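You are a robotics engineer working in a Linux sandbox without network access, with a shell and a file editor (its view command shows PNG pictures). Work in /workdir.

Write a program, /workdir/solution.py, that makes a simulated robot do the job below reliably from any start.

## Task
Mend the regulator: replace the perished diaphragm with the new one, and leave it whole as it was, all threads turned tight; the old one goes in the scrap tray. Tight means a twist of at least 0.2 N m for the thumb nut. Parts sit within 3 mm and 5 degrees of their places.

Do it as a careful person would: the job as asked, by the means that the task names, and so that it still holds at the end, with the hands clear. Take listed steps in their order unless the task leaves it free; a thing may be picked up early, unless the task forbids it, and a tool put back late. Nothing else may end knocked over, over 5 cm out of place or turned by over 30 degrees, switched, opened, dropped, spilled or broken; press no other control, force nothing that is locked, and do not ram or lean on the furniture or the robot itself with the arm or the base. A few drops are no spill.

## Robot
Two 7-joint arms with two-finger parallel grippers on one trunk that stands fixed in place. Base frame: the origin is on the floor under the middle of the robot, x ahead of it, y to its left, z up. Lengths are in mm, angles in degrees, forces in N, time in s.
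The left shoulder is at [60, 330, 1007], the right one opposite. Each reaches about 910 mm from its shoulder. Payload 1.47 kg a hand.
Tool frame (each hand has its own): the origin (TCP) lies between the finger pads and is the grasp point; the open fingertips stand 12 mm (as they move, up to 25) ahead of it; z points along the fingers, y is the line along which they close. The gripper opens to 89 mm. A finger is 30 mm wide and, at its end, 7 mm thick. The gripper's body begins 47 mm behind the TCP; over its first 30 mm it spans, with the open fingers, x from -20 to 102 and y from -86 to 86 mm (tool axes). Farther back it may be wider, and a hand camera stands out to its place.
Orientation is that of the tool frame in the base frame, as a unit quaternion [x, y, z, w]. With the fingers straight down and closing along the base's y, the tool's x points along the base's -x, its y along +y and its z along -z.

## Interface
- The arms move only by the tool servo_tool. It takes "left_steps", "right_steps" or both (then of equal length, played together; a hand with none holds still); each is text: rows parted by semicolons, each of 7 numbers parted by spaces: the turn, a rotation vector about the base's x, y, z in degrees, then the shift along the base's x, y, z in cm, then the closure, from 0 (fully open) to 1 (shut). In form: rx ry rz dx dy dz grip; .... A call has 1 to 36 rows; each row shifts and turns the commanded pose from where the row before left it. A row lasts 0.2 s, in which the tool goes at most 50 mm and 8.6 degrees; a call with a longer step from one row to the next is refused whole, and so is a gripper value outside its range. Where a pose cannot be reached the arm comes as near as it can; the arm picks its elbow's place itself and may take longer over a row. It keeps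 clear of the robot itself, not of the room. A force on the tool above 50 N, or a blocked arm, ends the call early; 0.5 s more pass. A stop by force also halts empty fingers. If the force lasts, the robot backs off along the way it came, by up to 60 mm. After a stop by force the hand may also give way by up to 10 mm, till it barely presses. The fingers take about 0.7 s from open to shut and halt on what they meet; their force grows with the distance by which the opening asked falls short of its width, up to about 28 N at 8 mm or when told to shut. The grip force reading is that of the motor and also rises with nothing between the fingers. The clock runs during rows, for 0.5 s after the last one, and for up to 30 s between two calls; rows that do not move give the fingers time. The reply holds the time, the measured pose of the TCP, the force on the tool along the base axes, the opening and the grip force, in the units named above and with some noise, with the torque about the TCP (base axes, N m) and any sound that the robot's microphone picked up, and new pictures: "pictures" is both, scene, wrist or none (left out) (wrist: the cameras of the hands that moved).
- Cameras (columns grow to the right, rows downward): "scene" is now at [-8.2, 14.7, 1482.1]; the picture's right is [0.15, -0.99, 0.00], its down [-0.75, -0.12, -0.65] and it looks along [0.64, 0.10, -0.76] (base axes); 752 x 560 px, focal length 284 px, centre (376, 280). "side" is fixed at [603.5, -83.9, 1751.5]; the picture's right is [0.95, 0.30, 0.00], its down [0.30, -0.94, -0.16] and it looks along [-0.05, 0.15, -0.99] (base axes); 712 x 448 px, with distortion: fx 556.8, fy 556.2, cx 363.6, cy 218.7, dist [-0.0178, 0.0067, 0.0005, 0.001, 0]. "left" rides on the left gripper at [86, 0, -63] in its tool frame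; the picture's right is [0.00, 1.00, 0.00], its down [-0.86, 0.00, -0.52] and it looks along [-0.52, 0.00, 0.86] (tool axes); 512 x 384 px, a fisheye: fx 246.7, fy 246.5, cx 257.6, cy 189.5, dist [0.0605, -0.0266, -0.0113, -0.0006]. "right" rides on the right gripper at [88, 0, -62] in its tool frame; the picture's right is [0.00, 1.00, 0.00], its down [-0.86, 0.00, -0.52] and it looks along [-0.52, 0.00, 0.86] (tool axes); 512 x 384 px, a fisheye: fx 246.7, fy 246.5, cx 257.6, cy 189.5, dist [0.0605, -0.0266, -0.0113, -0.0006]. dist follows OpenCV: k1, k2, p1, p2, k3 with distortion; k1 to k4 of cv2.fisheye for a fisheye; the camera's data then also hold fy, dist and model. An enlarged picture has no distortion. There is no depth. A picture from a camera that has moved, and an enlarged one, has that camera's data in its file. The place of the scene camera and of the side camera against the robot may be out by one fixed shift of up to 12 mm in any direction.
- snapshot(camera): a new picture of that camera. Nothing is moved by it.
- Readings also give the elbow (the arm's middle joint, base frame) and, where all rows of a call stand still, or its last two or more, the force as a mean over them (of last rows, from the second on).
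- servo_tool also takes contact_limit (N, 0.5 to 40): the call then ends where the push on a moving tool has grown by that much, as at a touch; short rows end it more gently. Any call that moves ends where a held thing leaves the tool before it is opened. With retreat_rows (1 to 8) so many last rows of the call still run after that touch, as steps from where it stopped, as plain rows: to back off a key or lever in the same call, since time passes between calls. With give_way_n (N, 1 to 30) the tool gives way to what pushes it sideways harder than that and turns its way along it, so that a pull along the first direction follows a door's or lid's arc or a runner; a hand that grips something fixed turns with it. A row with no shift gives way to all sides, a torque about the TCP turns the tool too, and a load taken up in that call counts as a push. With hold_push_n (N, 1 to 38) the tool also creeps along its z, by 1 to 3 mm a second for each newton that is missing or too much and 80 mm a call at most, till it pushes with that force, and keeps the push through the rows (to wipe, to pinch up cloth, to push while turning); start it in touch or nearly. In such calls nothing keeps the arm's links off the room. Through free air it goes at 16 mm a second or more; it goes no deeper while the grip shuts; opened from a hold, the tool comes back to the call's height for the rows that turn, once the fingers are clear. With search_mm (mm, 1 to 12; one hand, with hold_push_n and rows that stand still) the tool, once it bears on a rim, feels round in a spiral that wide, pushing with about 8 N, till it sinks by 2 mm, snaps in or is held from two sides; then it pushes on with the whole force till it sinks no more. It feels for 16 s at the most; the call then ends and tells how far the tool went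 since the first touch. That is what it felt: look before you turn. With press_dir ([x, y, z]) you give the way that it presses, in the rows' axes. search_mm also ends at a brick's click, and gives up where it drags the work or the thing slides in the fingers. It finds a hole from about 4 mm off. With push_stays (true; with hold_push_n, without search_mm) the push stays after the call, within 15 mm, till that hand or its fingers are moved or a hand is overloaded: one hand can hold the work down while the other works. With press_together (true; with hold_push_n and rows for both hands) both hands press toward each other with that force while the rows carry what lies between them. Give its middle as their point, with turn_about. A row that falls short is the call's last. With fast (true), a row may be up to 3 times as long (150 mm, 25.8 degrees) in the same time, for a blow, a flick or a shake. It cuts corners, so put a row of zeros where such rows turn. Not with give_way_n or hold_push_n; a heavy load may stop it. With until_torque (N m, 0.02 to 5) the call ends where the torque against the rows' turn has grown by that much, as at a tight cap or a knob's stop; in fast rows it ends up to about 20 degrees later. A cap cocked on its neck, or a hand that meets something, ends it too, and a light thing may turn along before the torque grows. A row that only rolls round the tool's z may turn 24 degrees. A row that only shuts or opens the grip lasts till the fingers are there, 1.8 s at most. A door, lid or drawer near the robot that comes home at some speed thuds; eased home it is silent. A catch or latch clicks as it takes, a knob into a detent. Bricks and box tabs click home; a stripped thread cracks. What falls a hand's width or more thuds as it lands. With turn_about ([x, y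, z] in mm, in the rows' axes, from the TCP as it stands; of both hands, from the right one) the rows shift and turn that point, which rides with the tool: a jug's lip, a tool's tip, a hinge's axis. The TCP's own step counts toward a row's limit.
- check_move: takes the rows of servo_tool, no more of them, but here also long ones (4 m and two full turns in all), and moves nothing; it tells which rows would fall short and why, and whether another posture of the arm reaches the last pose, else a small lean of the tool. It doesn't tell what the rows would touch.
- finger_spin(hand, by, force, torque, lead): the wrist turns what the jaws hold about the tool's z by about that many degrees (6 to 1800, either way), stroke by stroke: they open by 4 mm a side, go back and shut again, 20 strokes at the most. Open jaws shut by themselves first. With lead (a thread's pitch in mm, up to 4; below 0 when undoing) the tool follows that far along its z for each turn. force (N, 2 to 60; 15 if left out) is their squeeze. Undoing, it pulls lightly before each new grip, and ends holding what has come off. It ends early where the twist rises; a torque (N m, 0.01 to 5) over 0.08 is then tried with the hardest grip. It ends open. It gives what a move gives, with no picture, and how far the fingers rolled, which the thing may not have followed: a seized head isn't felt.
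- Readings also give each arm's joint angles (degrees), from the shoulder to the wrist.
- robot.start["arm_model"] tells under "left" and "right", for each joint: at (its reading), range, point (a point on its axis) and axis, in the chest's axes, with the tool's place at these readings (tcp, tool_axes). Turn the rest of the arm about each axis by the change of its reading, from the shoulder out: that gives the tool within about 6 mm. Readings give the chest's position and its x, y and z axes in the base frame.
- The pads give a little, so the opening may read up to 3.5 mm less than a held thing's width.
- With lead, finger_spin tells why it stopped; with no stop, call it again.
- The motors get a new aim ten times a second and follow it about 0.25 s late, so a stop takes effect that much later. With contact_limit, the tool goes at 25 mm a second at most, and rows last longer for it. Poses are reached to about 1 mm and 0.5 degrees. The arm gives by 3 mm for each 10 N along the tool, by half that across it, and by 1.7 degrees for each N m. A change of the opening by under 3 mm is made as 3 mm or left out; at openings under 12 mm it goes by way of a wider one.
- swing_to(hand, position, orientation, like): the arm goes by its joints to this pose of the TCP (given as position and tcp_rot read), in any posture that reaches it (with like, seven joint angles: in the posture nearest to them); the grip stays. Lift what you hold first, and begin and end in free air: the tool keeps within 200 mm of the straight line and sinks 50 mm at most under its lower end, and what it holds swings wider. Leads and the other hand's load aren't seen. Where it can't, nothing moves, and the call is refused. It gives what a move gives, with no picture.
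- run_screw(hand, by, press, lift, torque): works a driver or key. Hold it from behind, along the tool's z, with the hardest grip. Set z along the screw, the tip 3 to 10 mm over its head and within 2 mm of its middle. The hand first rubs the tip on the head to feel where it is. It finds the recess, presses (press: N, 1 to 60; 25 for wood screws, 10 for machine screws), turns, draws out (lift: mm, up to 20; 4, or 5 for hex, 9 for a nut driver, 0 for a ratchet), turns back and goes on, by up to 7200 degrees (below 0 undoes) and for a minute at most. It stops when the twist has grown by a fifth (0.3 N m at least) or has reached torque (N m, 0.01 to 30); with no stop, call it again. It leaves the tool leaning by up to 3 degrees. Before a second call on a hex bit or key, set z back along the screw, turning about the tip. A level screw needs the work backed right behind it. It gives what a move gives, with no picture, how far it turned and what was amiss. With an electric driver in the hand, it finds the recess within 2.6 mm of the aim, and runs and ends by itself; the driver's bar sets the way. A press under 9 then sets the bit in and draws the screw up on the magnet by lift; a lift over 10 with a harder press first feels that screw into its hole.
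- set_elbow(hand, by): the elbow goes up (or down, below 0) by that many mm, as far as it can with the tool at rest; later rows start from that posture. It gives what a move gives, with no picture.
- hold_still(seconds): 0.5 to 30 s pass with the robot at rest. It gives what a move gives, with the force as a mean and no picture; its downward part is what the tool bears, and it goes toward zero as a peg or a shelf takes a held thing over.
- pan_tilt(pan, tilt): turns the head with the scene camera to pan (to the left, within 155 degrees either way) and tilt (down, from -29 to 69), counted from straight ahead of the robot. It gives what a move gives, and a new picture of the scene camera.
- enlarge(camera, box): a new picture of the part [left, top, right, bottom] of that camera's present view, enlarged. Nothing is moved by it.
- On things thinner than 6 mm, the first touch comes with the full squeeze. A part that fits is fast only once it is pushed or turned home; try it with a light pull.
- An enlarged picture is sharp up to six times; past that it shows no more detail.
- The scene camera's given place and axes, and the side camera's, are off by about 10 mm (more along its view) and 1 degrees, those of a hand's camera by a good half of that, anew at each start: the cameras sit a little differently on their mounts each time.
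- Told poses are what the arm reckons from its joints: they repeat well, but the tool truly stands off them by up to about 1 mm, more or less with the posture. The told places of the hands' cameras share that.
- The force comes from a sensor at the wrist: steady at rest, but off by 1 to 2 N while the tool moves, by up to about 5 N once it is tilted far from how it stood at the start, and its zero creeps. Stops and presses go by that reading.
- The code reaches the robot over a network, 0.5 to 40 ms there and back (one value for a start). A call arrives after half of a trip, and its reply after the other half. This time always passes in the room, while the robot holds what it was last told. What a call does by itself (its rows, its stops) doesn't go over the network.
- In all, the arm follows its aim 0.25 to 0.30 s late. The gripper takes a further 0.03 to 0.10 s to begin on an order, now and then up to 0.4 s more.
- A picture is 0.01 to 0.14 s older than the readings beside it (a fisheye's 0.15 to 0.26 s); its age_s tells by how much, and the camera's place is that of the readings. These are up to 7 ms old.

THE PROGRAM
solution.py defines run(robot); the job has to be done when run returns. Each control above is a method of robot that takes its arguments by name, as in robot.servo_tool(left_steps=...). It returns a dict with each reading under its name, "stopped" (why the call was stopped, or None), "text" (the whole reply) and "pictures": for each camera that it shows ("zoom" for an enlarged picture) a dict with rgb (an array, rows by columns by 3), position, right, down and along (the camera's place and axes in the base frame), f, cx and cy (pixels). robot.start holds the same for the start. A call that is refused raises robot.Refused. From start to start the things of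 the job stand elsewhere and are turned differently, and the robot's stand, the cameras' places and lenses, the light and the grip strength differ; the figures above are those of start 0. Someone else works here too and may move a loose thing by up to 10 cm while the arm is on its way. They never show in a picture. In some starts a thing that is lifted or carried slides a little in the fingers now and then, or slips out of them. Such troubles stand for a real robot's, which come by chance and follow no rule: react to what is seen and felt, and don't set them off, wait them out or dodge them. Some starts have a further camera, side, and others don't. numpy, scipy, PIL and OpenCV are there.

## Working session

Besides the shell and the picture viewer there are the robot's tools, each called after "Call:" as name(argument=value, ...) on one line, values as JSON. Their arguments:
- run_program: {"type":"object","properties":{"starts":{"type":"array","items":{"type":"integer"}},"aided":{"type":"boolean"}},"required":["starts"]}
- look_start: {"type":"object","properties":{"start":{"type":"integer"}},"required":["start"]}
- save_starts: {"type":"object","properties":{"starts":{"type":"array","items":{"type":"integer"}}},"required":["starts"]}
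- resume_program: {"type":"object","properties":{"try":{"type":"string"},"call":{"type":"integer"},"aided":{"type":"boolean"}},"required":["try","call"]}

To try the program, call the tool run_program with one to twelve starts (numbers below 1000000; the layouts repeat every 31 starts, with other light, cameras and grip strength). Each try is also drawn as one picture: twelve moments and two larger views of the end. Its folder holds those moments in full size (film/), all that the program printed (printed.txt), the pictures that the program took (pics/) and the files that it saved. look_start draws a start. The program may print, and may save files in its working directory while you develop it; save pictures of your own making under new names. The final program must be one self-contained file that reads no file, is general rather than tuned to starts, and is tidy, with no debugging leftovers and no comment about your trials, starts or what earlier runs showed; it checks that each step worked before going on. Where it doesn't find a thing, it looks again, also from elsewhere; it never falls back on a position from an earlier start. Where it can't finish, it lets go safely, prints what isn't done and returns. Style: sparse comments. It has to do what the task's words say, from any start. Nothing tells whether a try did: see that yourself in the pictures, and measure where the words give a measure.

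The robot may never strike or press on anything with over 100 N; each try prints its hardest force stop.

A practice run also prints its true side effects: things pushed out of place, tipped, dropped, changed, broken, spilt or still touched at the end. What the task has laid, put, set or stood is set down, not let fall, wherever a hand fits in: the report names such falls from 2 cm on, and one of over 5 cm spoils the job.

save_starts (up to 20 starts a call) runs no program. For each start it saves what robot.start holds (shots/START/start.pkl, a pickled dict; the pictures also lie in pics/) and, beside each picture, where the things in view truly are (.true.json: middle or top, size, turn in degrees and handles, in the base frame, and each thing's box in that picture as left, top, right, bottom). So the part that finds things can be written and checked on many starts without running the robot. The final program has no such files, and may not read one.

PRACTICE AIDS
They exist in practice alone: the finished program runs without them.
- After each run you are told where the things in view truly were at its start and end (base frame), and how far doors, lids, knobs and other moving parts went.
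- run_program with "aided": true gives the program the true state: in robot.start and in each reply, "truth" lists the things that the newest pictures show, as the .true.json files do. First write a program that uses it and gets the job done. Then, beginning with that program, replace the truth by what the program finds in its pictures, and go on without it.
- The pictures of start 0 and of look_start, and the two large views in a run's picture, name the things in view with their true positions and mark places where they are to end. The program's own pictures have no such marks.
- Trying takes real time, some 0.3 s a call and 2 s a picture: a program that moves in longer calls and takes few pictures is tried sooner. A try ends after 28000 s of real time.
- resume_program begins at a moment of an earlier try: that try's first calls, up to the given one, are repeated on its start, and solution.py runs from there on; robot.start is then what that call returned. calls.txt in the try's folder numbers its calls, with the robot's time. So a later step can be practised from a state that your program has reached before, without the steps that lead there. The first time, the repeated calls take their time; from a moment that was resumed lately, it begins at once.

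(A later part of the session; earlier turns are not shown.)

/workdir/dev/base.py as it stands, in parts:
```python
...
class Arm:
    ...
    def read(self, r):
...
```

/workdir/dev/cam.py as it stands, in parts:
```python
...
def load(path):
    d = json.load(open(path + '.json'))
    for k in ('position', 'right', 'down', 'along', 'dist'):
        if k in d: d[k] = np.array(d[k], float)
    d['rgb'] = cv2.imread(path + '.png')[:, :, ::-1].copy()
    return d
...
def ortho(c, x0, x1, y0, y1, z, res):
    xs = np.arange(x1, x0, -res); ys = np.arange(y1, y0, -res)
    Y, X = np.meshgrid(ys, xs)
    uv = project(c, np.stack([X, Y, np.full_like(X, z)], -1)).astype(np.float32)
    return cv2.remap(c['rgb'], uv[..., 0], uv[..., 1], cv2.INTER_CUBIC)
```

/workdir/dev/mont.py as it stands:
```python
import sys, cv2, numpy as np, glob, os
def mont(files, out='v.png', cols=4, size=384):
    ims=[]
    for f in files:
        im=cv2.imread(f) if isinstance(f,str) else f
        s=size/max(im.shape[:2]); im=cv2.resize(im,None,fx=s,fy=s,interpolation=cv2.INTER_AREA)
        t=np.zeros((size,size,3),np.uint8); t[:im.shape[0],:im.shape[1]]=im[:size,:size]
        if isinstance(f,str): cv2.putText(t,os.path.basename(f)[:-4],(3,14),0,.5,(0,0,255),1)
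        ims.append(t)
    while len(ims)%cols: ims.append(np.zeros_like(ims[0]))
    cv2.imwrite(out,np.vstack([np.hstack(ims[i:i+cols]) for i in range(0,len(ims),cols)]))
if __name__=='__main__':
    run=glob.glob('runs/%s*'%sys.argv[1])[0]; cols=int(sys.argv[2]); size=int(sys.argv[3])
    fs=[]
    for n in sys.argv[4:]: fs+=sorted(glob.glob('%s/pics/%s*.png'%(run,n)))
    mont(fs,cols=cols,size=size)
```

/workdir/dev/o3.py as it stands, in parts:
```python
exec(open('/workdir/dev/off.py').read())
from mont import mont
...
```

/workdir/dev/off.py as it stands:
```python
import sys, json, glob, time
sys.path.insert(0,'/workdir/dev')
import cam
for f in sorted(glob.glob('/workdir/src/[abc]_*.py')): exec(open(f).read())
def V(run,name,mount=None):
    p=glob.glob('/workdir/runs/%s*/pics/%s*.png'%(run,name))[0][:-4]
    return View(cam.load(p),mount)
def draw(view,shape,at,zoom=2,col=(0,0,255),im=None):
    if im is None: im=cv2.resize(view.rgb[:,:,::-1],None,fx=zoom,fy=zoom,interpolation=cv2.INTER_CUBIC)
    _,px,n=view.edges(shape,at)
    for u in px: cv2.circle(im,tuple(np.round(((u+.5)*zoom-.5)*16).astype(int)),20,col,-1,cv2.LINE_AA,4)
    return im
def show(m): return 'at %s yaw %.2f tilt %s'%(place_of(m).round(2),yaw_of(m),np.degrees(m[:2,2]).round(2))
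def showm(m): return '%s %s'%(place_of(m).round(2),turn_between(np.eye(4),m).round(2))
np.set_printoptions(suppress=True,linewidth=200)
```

```bash
cd /workdir && cat dev/e6.py; echo ------; cat dev/e7.py; echo -----; cat dev/e8.py; cat shots/0/pics/000_scene.true.json | head -c 3000; ls shots/0/pics; nproc; free -g
```

```text
def run(robot):
    a = Arm(robot, 'right', G(50)); b = Arm(robot, 'left')
    a.off = np.zeros(3); b.off = np.zeros(3)
    a.move([600, -150, 900]); a.move([500, -330, 950])
    b.grip = G(40)
    b.move([600, 100, 950], upright(90)); b.say('left')
    b.move([655, 10, 875], rest=2); b.say('left')
    robot.enlarge(camera='left', box=[156, 40, 356, 240])
    place(b, [655, -20, 860], upright(90))
    robot.enlarge(camera='left', box=[156, 120, 356, 320])
    b.jaws(24)
    b.move(b.cp + [0, 0, -31], step=5, contact_limit=4); b.say('down')
    b.jaws(0); b.say('shut')
    robot.enlarge(camera='left', box=[156, 120, 356, 320])
    for i in range(4):
        b.move(b.cp + [0, 0, 2], rest=2); b.say('lift')
    b.move(b.cp + [0, 0, 40], rest=2); b.say('lift')
    robot.enlarge(camera='left', box=[156, 120, 356, 320]); tell(robot, 'left', ('diaph',))
    b.move([655, 130, 900], upright(0), rest=2); b.say()
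    b.move([655, 250, 900], upright(0), rest=2, pictures='wrist'); b.say()
    robot.enlarge(camera='left', box=[106, 40, 406, 340])
    setdown(b, (655, 250), 778, 0, 26)
    robot.enlarge(camera='left', box=[136, 80, 376, 320]); tell(robot, 'left', ('diaph',))
    b.move([655, 250, 900], rest=2)
    robot.enlarge(camera='left', box=[136, 40, 376, 280])
    b.move([480, 330, 980])
    a.grip = G(40)
    a.move([655, -50, 950]); a.move([655, -50, 870], rest=2)
    robot.enlarge(camera='right', box=[156, 40, 356, 240])
    a.move([608, -227, 870]); a.move([608, -227, 820], rest=2)
    robot.enlarge(camera='right', box=[156, 40, 356, 240])
    place(a, [607.6, -196.7, 805], upright(-90))
    robot.enlarge(camera='right', box=[156, 120, 356, 320])
    a.jaws(24)
    a.move(a.cp + [0, 0, -31], step=5, contact_limit=4); a.say('down')
    a.jaws(0); a.say('shut')
    a.move(a.cp + [0, 0, 100], rest=2)
    robot.enlarge(camera='right', box=[156, 120, 356, 320]); tell(robot, 'right', ('diaph',))
    place(a, [654.5, -19.8, 860], upright(-90))
    robot.enlarge(camera='right', box=[156, 120, 356, 320])
    a.move(a.cp + [0, 0, -20]); a.say()
    a.move(a.cp + [0, 0, -20], step=2, contact_limit=3); a.say('in')
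    for i in range(4):
        a.move(a.cp + [0, 0, -1.5], rest=2); a.say('press')
    a.move(a.cp + [0, 0, 6]); a.jaws(26); a.move(a.cp + [0, 0, 45])
    a.move([655, -50, 870], rest=2)
    robot.enlarge(camera='right', box=[156, 40, 356, 240]); tell(robot, 'right', ('diaph',))
    # cover
    a.grip = G(50)
    a.move([550.6, 59.6, 870]); a.move([550.6, 59.6, 830], rest=2)
    robot.enlarge(camera='right', box=[136, 20, 376, 260])
    place(a, [550.6, 89.6, 810], upright(-89.8))
    a.move(a.cp + [0, 0, -35], step=5, contact_limit=4); a.say('down')
    a.jaws(0); a.say('shut')
    a.move(a.cp + [0, 0, 110], rest=2)
    place(a, [654.3, -19.9, 865], upright(-89.8))
    robot.enlarge(camera='right', box=[136, 80, 376, 320]); tell(robot, 'right', ('cover',))
    a.move(a.cp + [0, 0, -36], step=2, contact_limit=4); a.say('in')
    for i in range(3):
        a.move(a.cp + [0, 0, -1.5], rest=2); a.say('press')
    a.move(a.cp + [0, 0, 4.5]); a.jaws(50); a.move(a.cp + [0, 0, 45])
    robot.enlarge(camera='right', box=[136, 60, 376, 300]); tell(robot, 'right', ('cover',))
    # nut
    a.grip = G(40)
    a.move([559.4, -89.4, 880]); place(a, [559.4, -89.4, 800], upright(-89.9))
    robot.enlarge(camera='right', box=[156, 120, 356, 320])
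    a.move(a.cp + [0, 0, -33], step=5, contact_limit=4); a.say('down')
    a.jaws(0); a.say('shut')
    a.move(a.cp + [0, 0, 110], rest=2)
    place(a, [654.5, -63.8, 860], upright(-90))
    robot.enlarge(camera='right', box=[156, 120, 356, 320]); tell(robot)
------
def cover(robot):
    r = robot.snapshot(camera='right'); t = truth(r, 'regulator cover')[0]; print('   cover', t['centre'], t['yaw'], t['tilt']); return t
def probe(a, p, R, depth, tag):
    place(a, p, R, n=4)
    p0 = a.p.copy()
    a.move(a.cp + [0, 0, -depth], step=2, contact_limit=4); p1 = a.p.copy(); f1 = a.f
    a.move(a.cp + [0, 0, -3], rest=2)
    print(tag, 'from', p0, 'touch', p1, f1, 'press', a.p, a.f, a.t)
def run(robot):
    a = Arm(robot, 'right', G(50))
    a.off = np.zeros(3)
    a.move([550.6, 89.6, 870]); place(a, [550.6, 89.6, 810], upright(-89.8), n=2)
    a.move(a.cp + [0, 0, -35], step=5, contact_limit=4); cover(robot)
    a.jaws(0); a.say('shut'); cover(robot)
    a.move(a.cp + [0, 0, 110], rest=2); t = cover(robot)
    a.move([654.3, -19.9, 865]); t = cover(robot)
    dy = -90 - t['yaw']
    for off, dyaw in (((2, 0), 0), ((0, 1.4), 0), ((0, 0), 2), ((0.8, 0), 0), ((0, 0), 0)):
        probe(a, [654.3 + off[0], -19.9 + off[1], 857], upright(-89.8 + dy + dyaw), 26, 'cover %s %s' % (off, dyaw))
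        t = cover(robot); dy = -90 - t['yaw'] + (a.yaw() + 89.8)
        if off != (0, 0) or dyaw: a.move([*a.cp[:2], 857], step=4)
    a.move(a.cp + [0, 0, 3]); a.jaws(50); a.move(a.cp + [0, 0, 45]); cover(robot)
    a.grip = G(40)
    a.move([559.4, -89.4, 880]); place(a, [559.4, -89.4, 800], upright(-89.9), n=2)
    a.move(a.cp + [0, 0, -33], step=5, contact_limit=4)
    a.jaws(0)
    a.move(a.cp + [0, 0, 110], rest=2); a.move([654.5, -63.8, 860])
    for off in ((2.2, 0), (0, 1.5), (1.0, 0), (0, 0)):
        probe(a, [654.5 + off[0], -63.8 + off[1], 850], upright(-90), 14, 'nut %s' % (off,))
        tell(robot)
        if off != (0, 0): a.move([*a.cp[:2], 850], step=4)
    a.rows([[0, 0, -22.5, 0, 0, 0, 1]] * 2 + still(1)); a.say('half'); tell(robot)
    op = G(33)
    for i in range(32):
        a.rows([[0, 0, 0, 0, 0, 0.3 - 0.025, 1]] + still(op) + [[0, 0, 22.5, 0, 0, 0, op]] * 4 + still(op) + still(1))
        z0 = a.p[2]; c0, R0 = a.cp, a.cR
        r = a.rows([[0, 0, -15, 0, 0, -0.05, 1]] * 6 + still(1), until_torque=0.15); print('turned', i, a.last['time'], z0, 'rise %.1f' % (a.p[2] - z0), a.p, 'yaw %.1f' % a.yaw(), a.f, a.t, a.w, extra(a.last))
        if i in (0, 1, 3, 12): tell(robot)
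        if r['stopped']: break
    for i in range(8):
        a.rows(still(1, 3)); a.say('hold')
        if abs(a.t[2]) > 0.33: break
        a.rows([[0, 0, -1.5, 0, 0, 0, 1]] + still(1)); a.say('more')
    tell(robot)
    a.jaws(36); a.say('open'); a.move(a.cp + [0, 0, 40]); tell(robot)
-----
def nut(robot):
    r = robot.enlarge(camera='right', box=[226, 190, 286, 250]); t = [t for t in truth(r, 'thumb nut') if t['centre'][1] < -40]; return t[0]['yaw'] if t else None
def run(robot):
    a = Arm(robot, 'right', G(36))
    a.off = np.array([0.2, 0.6, 0.6])
    a.move([600, -100, 950], upright(-90))
    place(a, [654.6, -63.8, 870], upright(-90), n=3)
    a.move(a.cp + [0, 0, -34], step=5, contact_limit=5)
    a.jaws(0); a.say('shut')
    def steps(d, n, lim):
        for i in range(n):
            a.rows([[0, 0, d, 0, 0, 0, 1]] + still(1, 2)); t1 = a.t[2]
            ts = []
            for k in range(2):
                a.read(robot.hold_still(seconds=0.5)); ts.append(float(a.t[2]))
            print('step', d, 'cmd %.1f' % math.degrees(math.atan2(*a.cR.apply([-1, 0, 0])[1::-1])), 'yaw %.1f' % a.yaw(), 'tq', t1, ts, 'nut', nut(robot), a.w, extra(a.last))
            if abs(t1) > lim: break
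    steps(2, 10, 0.7)
    a.rows([[0, 0, 10, 0, 0, 0, 1]] + still(1, 2))
    steps(-3, 22, 0.62)
    steps(3, 10, 0.9)
    a.jaws(36); a.move(a.cp + [0, 0, 40])
{"time_s": 0.0, "things": [{"name": "new diaphragm", "centre": [608.0, -197.0, 751.0], "size": [51.0, 51.0, 22.0], "yaw": -146.0, "tilt": 0, "foot_top_z": [740.0, 762.0], "box": [460, 287, 477, 300]}, {"name": "regulator cover", "centre": [655.0, -20.0, 814.0], "size": [114.0, 64.0, 28.0], "yaw": -90.0, "tilt": 0, "foot_top_z": [800.0, 828.0], "box": [399, 255, 435, 272]}, {"name": "thumb nut", "centre": [655.0, 24.0, 816.0], "size": [26.0, 25.0, 16.0], "yaw": -90.0, "tilt": 0, "foot_top_z": [808.0, 824.0], "box": [400, 254, 408, 262]}, {"name": "thumb nut", "centre": [655.0, -64.0, 816.0], "size": [26.0, 25.0, 16.0], "yaw": -90.0, "tilt": 0, "foot_top_z": [808.0, 824.0], "box": [427, 258, 436, 265]}, {"name": "scrap", "top": [655.0, 250.0, 744.0], "size": [104.0, 124.0], "yaw": -90.0}]}000_left.json
000_left.png
000_left.true.json
000_right.json
000_right.png
000_right.true.json
000_scene.json
000_scene.png
000_scene.true.json
000_side.json
000_side.png
000_side.true.json
2
               total        used        free      shared  buff/cache   available
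Mem:               3           0           3           0           0           3
Swap:              0           0           0
```

View /workdir/start0/pics/000_scene.png

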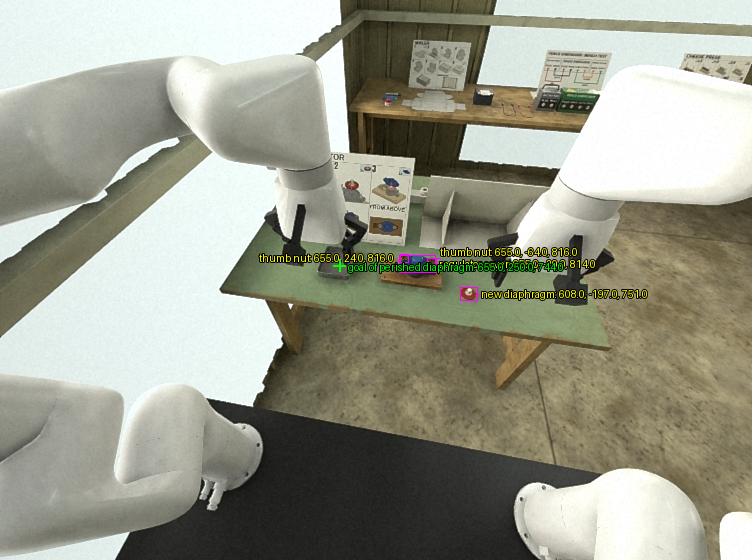

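```bash
cd /workdir && python3 dev/mont.py 008 4 400 004 008 028 099 107 197 200 212 216 && cp v.png v1.png && python3 dev/mont.py 009 4 400 225 233 237 243 248 254 257 261 265 273 278 288 299 303 322 332 && cp v.png v2.png
```

```text
(no output)
```

View /workdir/v1.png

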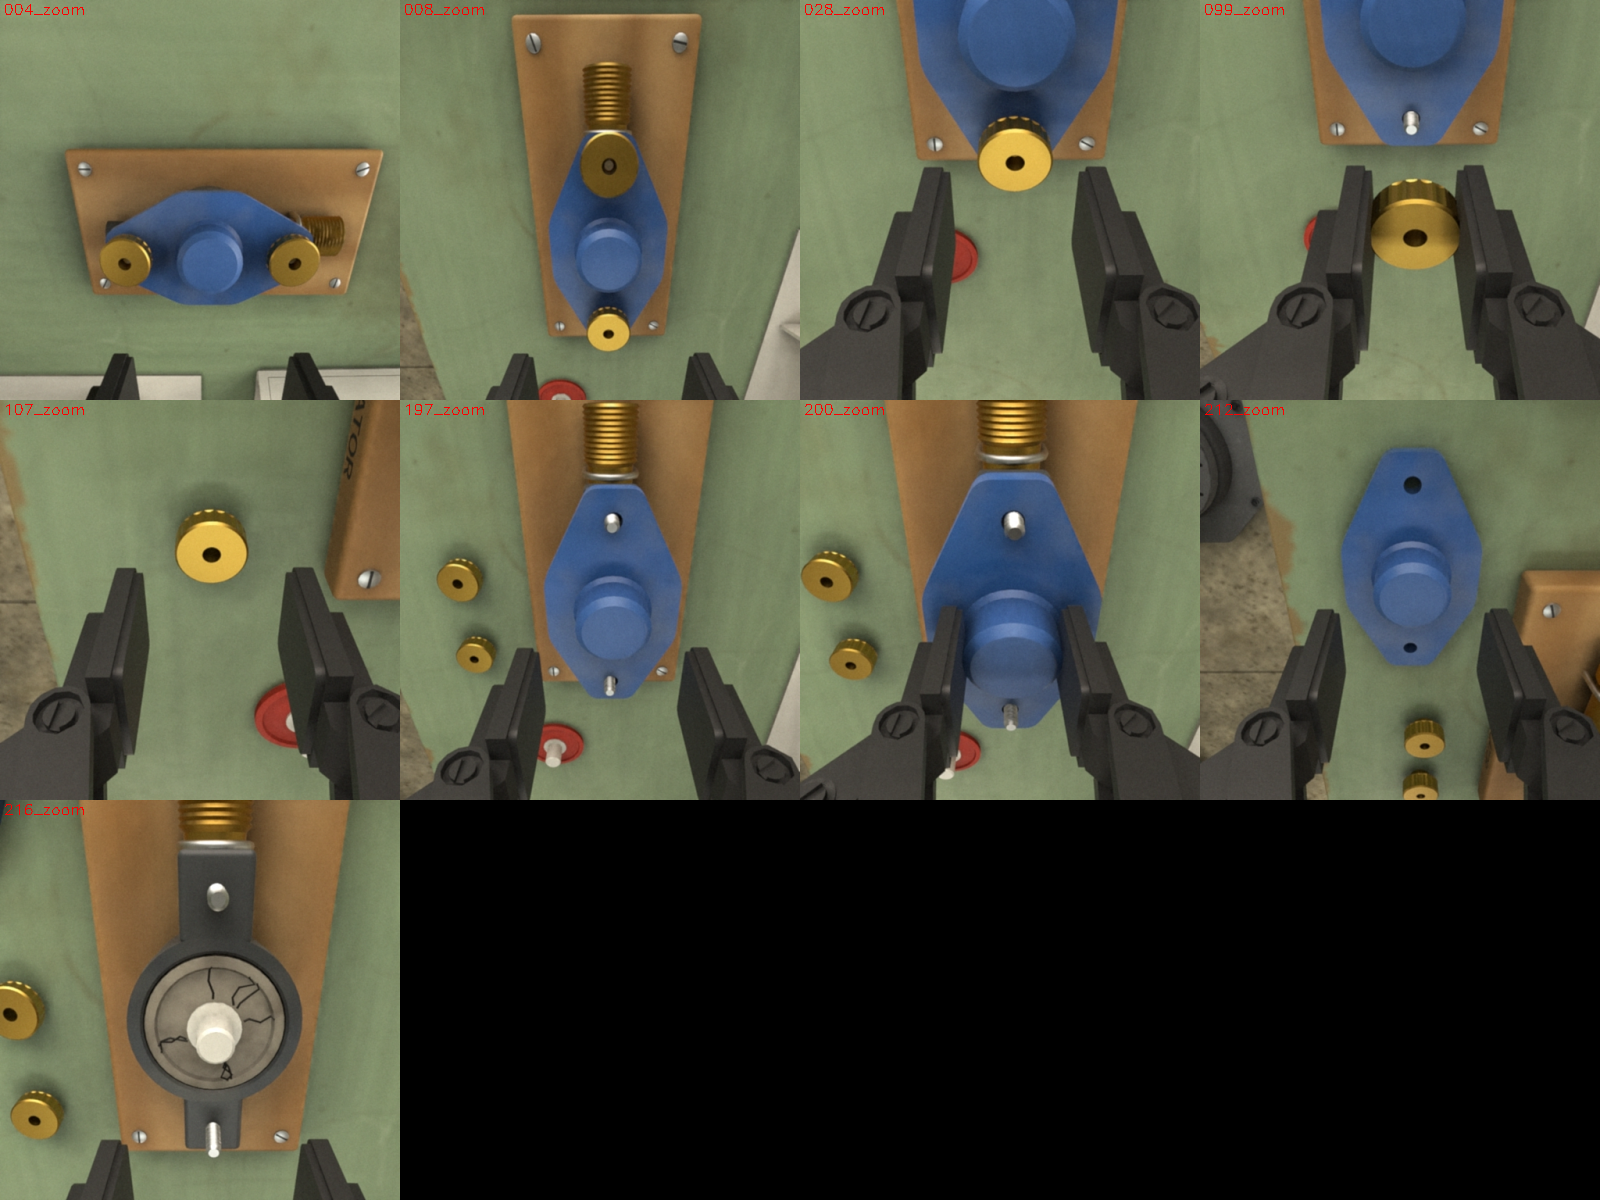

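View /workdir/v2.png

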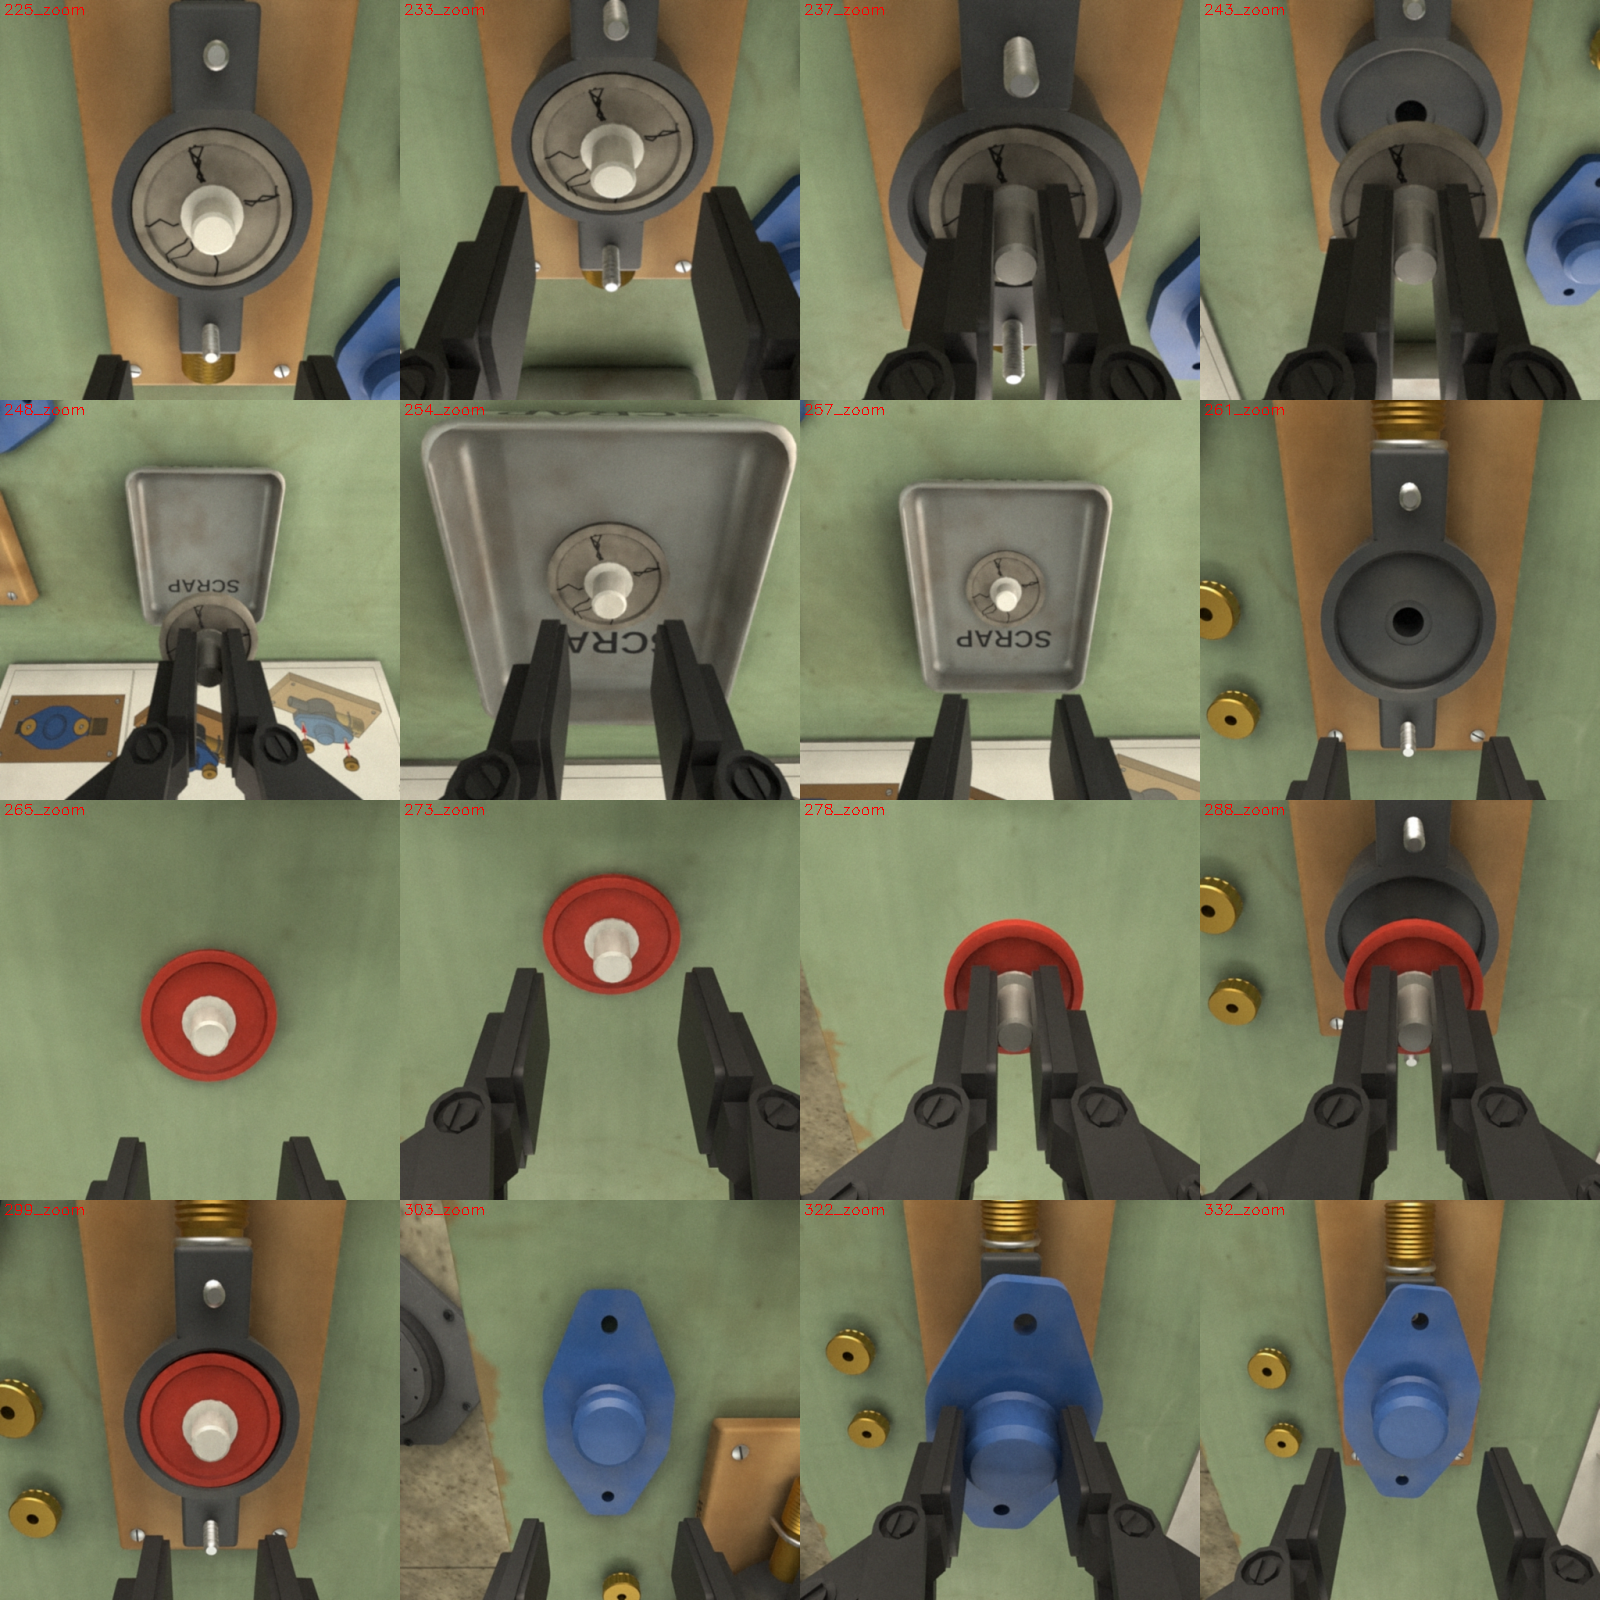

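```bash
cd /workdir && cat > dev/lay.py <<'E'
import json,pickle,numpy as np,glob
for s in range(16):
    st=pickle.load(open(f'shots/{s}/start.pkl','rb'))
    T={}
    for f in glob.glob(f'shots/{s}/pics/*.true.json'):
        for t in json.load(open(f))['things']:
            T[t['name']]=t.get('centre',t.get('top'))+[t['yaw']]
    print(s,{k[:9]:v for k,v in T.items() if k!='thumb nut'},'L',np.round(st['left_position']),'R',np.round(st['right_position']),st['head pan, tilt'],st['chest position'],list(st['pictures']))
print(st.keys()); print(st['arm_model']['right'])
E
python3 dev/lay.py; cat dev/tools_sheet.py
```

```text
0 {'new diaph': [608.0, -197.0, 751.0, -146.0], 'regulator': [655.0, -20.0, 814.0, -90.0], 'scrap': [655.0, 250.0, 744.0, -90.0]} L [ 354.  165. 1110.] R [ 343. -189. 1118.] [8.9, 49.6] [-0.1, -0.0, 1007.0] ['scene', 'right', 'left', 'side']
1 {'new diaph': [617.0, -86.0, 751.0, -117.0], 'regulator': [705.0, 80.0, 814.0, -90.0], 'scrap': [705.0, 350.0, 744.0, -90.0], 'scrap tra': [705.0, 350.0, 754.0, -90.0]} L [ 448.  292. 1016.] R [ 374. -115. 1081.] [16.4, 49.1] [0.0, -0.0, 1006.7] ['scene', 'right', 'left', 'side']
2 {'new diaph': [744.0, -109.0, 751.0, -40.0], 'regulator': [655.0, -120.0, 814.0, -90.0], 'scrap': [655.0, 150.0, 744.0, -90.0], 'scrap tra': [655.0, 150.0, 754.0, -90.0]} L [ 436.  156. 1048.] R [ 448. -213. 1080.] [0.4, 35.8] [-0.0, 0.0, 1007.0] ['scene', 'right', 'left', 'side']
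3 {'new diaph': [626.0, -127.0, 751.0, 99.0], 'regulator': [655.0, 30.0, 814.0, -90.0], 'scrap': [655.0, 300.0, 744.0, -90.0]} L [ 357.  163. 1096.] R [ 381.  -94. 1062.] [3.1, 48.1] [-0.1, 0.0, 1006.9] ['scene', 'right', 'left', 'side']
4 {'new diaph': [608.0, -302.0, 751.0, -122.0], 'regulator': [655.0, -20.0, 814.0, -90.0], 'scrap': [655.0, 250.0, 744.0, -90.0], 'scrap tra': [655.0, 250.0, 754.0, -90.0]} L [ 441.  139. 1025.] R [ 362. -148. 1084.] [9.3, 38.4] [-0.0, -0.1, 1006.9] ['scene', 'right', 'left', 'side']
5 {'new diaph': [593.0, -282.0, 751.0, -88.0], 'regulator': [655.0, -70.0, 814.0, -90.0], 'scrap': [655.0, 200.0, 744.0, -90.0], 'scrap tra': [655.0, 200.0, 754.0, -90.0]} L [ 430.  171. 1052.] R [ 421. -191. 1058.] [-5.9, 41.0] [0.0, 0.1, 1007.1] ['scene', 'right', 'left', 'side']
6 {'new diaph': [532.0, 21.0, 751.0, -68.0], 'regulator': [655.0, 30.0, 814.0, -90.0], 'scrap': [655.0, 300.0, 744.0, -90.0]} L [ 340.  195. 1116.] R [ 373. -120. 1110.] [7.5, 48.8] [0.1, 0.1, 1007.0] ['scene', 'right', 'left', 'side']
7 {'new diaph': [683.0, -165.0, 751.0, -160.0], 'regulator': [655.0, -20.0, 814.0, -90.0], 'scrap': [655.0, 250.0, 744.0, -90.0]} L [ 359.  157. 1098.] R [ 419. -197. 1085.] [8.9, 48.8] [-0.1, 0.2, 1006.8] ['scene', 'right', 'left', 'side']
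8 {'new diaph': [658.0, -162.0, 751.0, 103.0], 'regulator': [655.0, -20.0, 814.0, -90.0], 'scrap': [655.0, 250.0, 744.0, -90.0], 'scrap tra': [655.0, 250.0, 754.0, -90.0]} L [ 424.  186. 1028.] R [ 414. -205. 1083.] [5.2, 47.2] [-0.1, 0.2, 1006.8] ['scene', 'right', 'left', 'side']
9 {'new diaph': [641.0, -302.0, 751.0, 60.0], 'regulator': [655.0, -120.0, 814.0, -90.0], 'scrap': [655.0, 150.0, 744.0, -90.0]} L [ 381.   90. 1101.] R [ 432. -287. 1032.] [-1.5, 47.3] [0.1, 0.1, 1007.0] ['scene', 'right', 'left', 'side']
10 {'new diaph': [748.0, -90.0, 751.0, 157.0], 'regulator': [655.0, -20.0, 814.0, -90.0], 'scrap': [655.0, 250.0, 744.0, -90.0]} L [ 358.  157. 1091.] R [ 368. -136. 1110.] [10.0, 38.6] [0.1, 0.1, 1007.1] ['scene', 'right', 'left', 'side']
11 {'new diaph': [646.0, -216.0, 751.0, 128.0], 'regulator': [655.0, -20.0, 814.0, -90.0], 'scrap': [655.0, 250.0, 744.0, -90.0], 'scrap tra': [655.0, 250.0, 754.0, -90.0]} L [ 426.  179. 1062.] R [ 408. -217. 1031.] [6.1, 47.9] [-0.2, -0.1, 1007.1] ['scene', 'right', 'left', 'side']
12 {'new diaph': [659.0, -186.0, 751.0, 79.0], 'regulator': [655.0, -20.0, 814.0, -90.0], 'scrap': [655.0, 250.0, 744.0, -90.0], 'scrap tra': [655.0, 250.0, 754.0, -90.0]} L [ 440.  142. 1032.] R [ 370. -128. 1091.] [9.8, 48.7] [-0.0, 0.0, 1007.2] ['scene', 'right', 'left', 'side']
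13 {'new diaph': [641.0, -281.0, 751.0, -6.0], 'regulator': [655.0, -70.0, 814.0, -90.0], 'scrap': [655.0, 200.0, 744.0, -90.0]} L [ 363.  148. 1106.] R [ 445. -242. 1084.] [1.0, 48.1] [0.1, -0.1, 1006.9] ['scene', 'right', 'left', 'side']
14 {'new diaph': [727.0, -198.0, 751.0, -78.0], 'regulator': [655.0, -20.0, 814.0, -90.0], 'scrap': [655.0, 250.0, 744.0, -90.0]} L [ 367.  135. 1097.] R [ 415. -206. 1042.] [1.1, 47.1] [-0.1, -0.2, 1007.0] ['scene', 'right', 'left', 'side']
15 {'new diaph': [601.0, -419.0, 751.0, -113.0], 'regulator': [655.0, -70.0, 814.0, -90.0], 'scrap': [655.0, 200.0, 744.0, -90.0], 'scrap tra': [655.0, 200.0, 754.0, -90.0]} L [ 433.  163. 1058.] R [ 405. -224. 1061.] [2.8, 35.7] [0.0, 0.1, 1007.0] ['scene', 'right', 'left', 'side']
dict_keys(['stopped', 'text', 'time', 'left_position', 'left_tcp_rot', 'left_force', 'left_wrist_torque', 'left_width', 'left_finger_force', 'left_joint angles', 'left_elbow', 'right_position', 'right_tcp_rot', 'right_force', 'right_wrist_torque', 'right_width', 'right_finger_force', 'right_joint angles', 'right_elbow', 'chest position', 'chest axes', 'head pan, tilt', 'pictures', 'arm_model'])
{'at': [77.49, -36.29, -44.59, 122.79, -24.68, 85.27, -138.79], 'range': [[-175.0, 175.0], [-116.0, 118.0], [-175.0, 175.0], [-3.0, 181.0], [-175.0, 175.0], [-95.0, 178.0], [-175.0, 175.0]], 'point': [[60.0, -330.0, 0.0], [60.0, -330.0, 0.0], [22.4, -499.3, 236.2], [65.0, -477.9, 258.3], [347.5, -273.6, 300.4], [347.5, -273.6, 300.4], [404.7, -223.6, 203.4]], 'axis': [[0.0, 0.0, 1.0], [-0.9763, 0.2165, 0.0], [-0.1282, -0.5779, 0.806], [-0.5727, 0.7066, 0.4155], [0.7501, 0.6562, -0.0821], [-0.6585, 0.7526, -0.0007], [0.0007, -0.0003, -1.0]], 'slides': [False, False, False, False, False, False, False], 'tcp': [404.8, -223.7, 53.6],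 'tool_axes': [[-1.0, 0.0004, -0.0007], [0.0004, 1.0, -0.0003], [0.0007, -0.0003, -1.0]]}
import sys, json, glob, pickle, numpy as np, cv2, os
ims=[]
for s in range(16):
    d=pickle.load(open(f'shots/{s}/start.pkl','rb'))
    th={}
    allt=[]
    for f in glob.glob(f'shots/{s}/pics/*.true.json'):
        for t in json.load(open(f))['things']:
            key=(t['name'],tuple(t.get('centre',t.get('top'))))
            th[key]=t
    print(s, list(d['pictures']), d['left_position'], d['right_position'], d['head pan, tilt'], d['chest position'])
    for k,t in sorted(th.items()): print('    ',k,t['size'],t['yaw'],t.get('foot_top_z'))
    im=d['pictures']['scene']['rgb'][:,:,::-1].copy()
    cv2.putText(im,str(s),(10,40),0,1.5,(0,0,255),3)
    ims.append(cv2.resize(im,(500,372),interpolation=cv2.INTER_AREA))
cv2.imwrite('sheet.png',np.vstack([np.hstack(ims[i*4:i*4+4]) for i in range(4)]))
```

View /workdir/sheet.png

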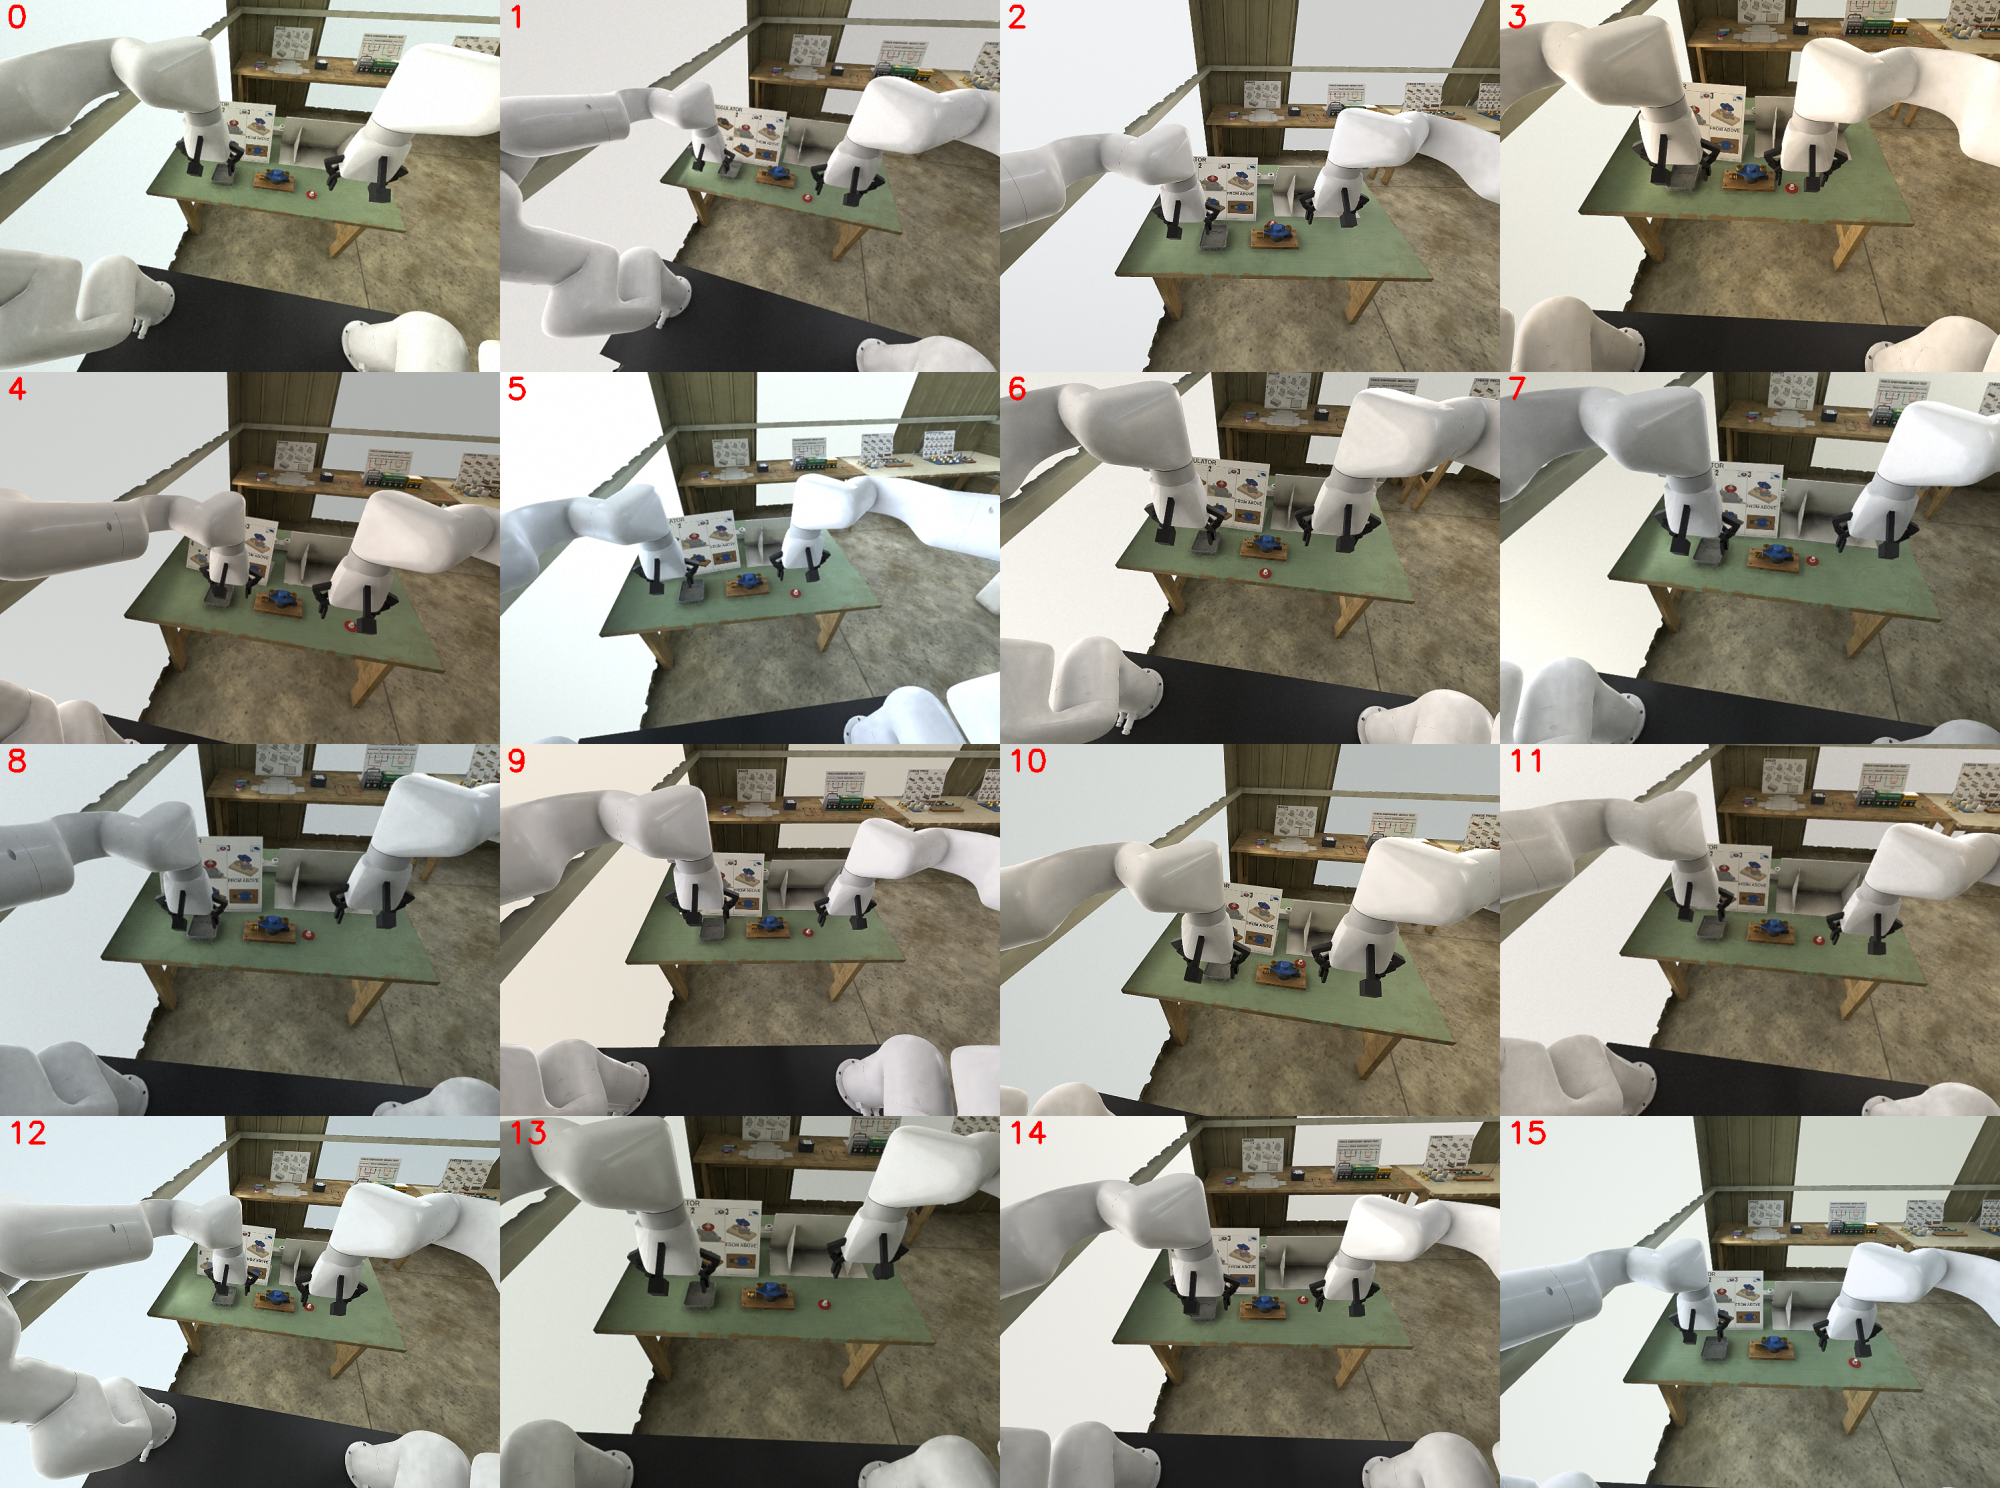

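```bash
cd /workdir && cat > dev/o4.py <<'E'
exec(open('/workdir/dev/off.py').read())
from mont import mont
ims=[]
for s in (0,1,2,5,6,10,14,13,15):
    c=cam.load(f'shots/{s}/pics/000_side')
    T=json.load(open(f'shots/{s}/pics/000_scene.true.json'))['things']
    R=[t for t in T if t['name']=='regulator cover'][0]['centre']
    im=cam.ortho(c,R[0]-250,R[0]+450,R[1]-450,R[1]+450,740,1.5)[:,:,::-1].copy()
    for dx in (0,100,200,300): cv2.line(im,(0,int((450-dx)/1.5)),(20,int((450-dx)/1.5)),(0,0,255))
    cv2.putText(im,str(s),(30,30),0,1,(0,0,255),2)
    ims.append(im)
cv2.imwrite('v.png',np.vstack([np.hstack(ims[i:i+3]) for i in (0,3,6)]))
E
python3 dev/o4.py
```

```text
(no output)
```

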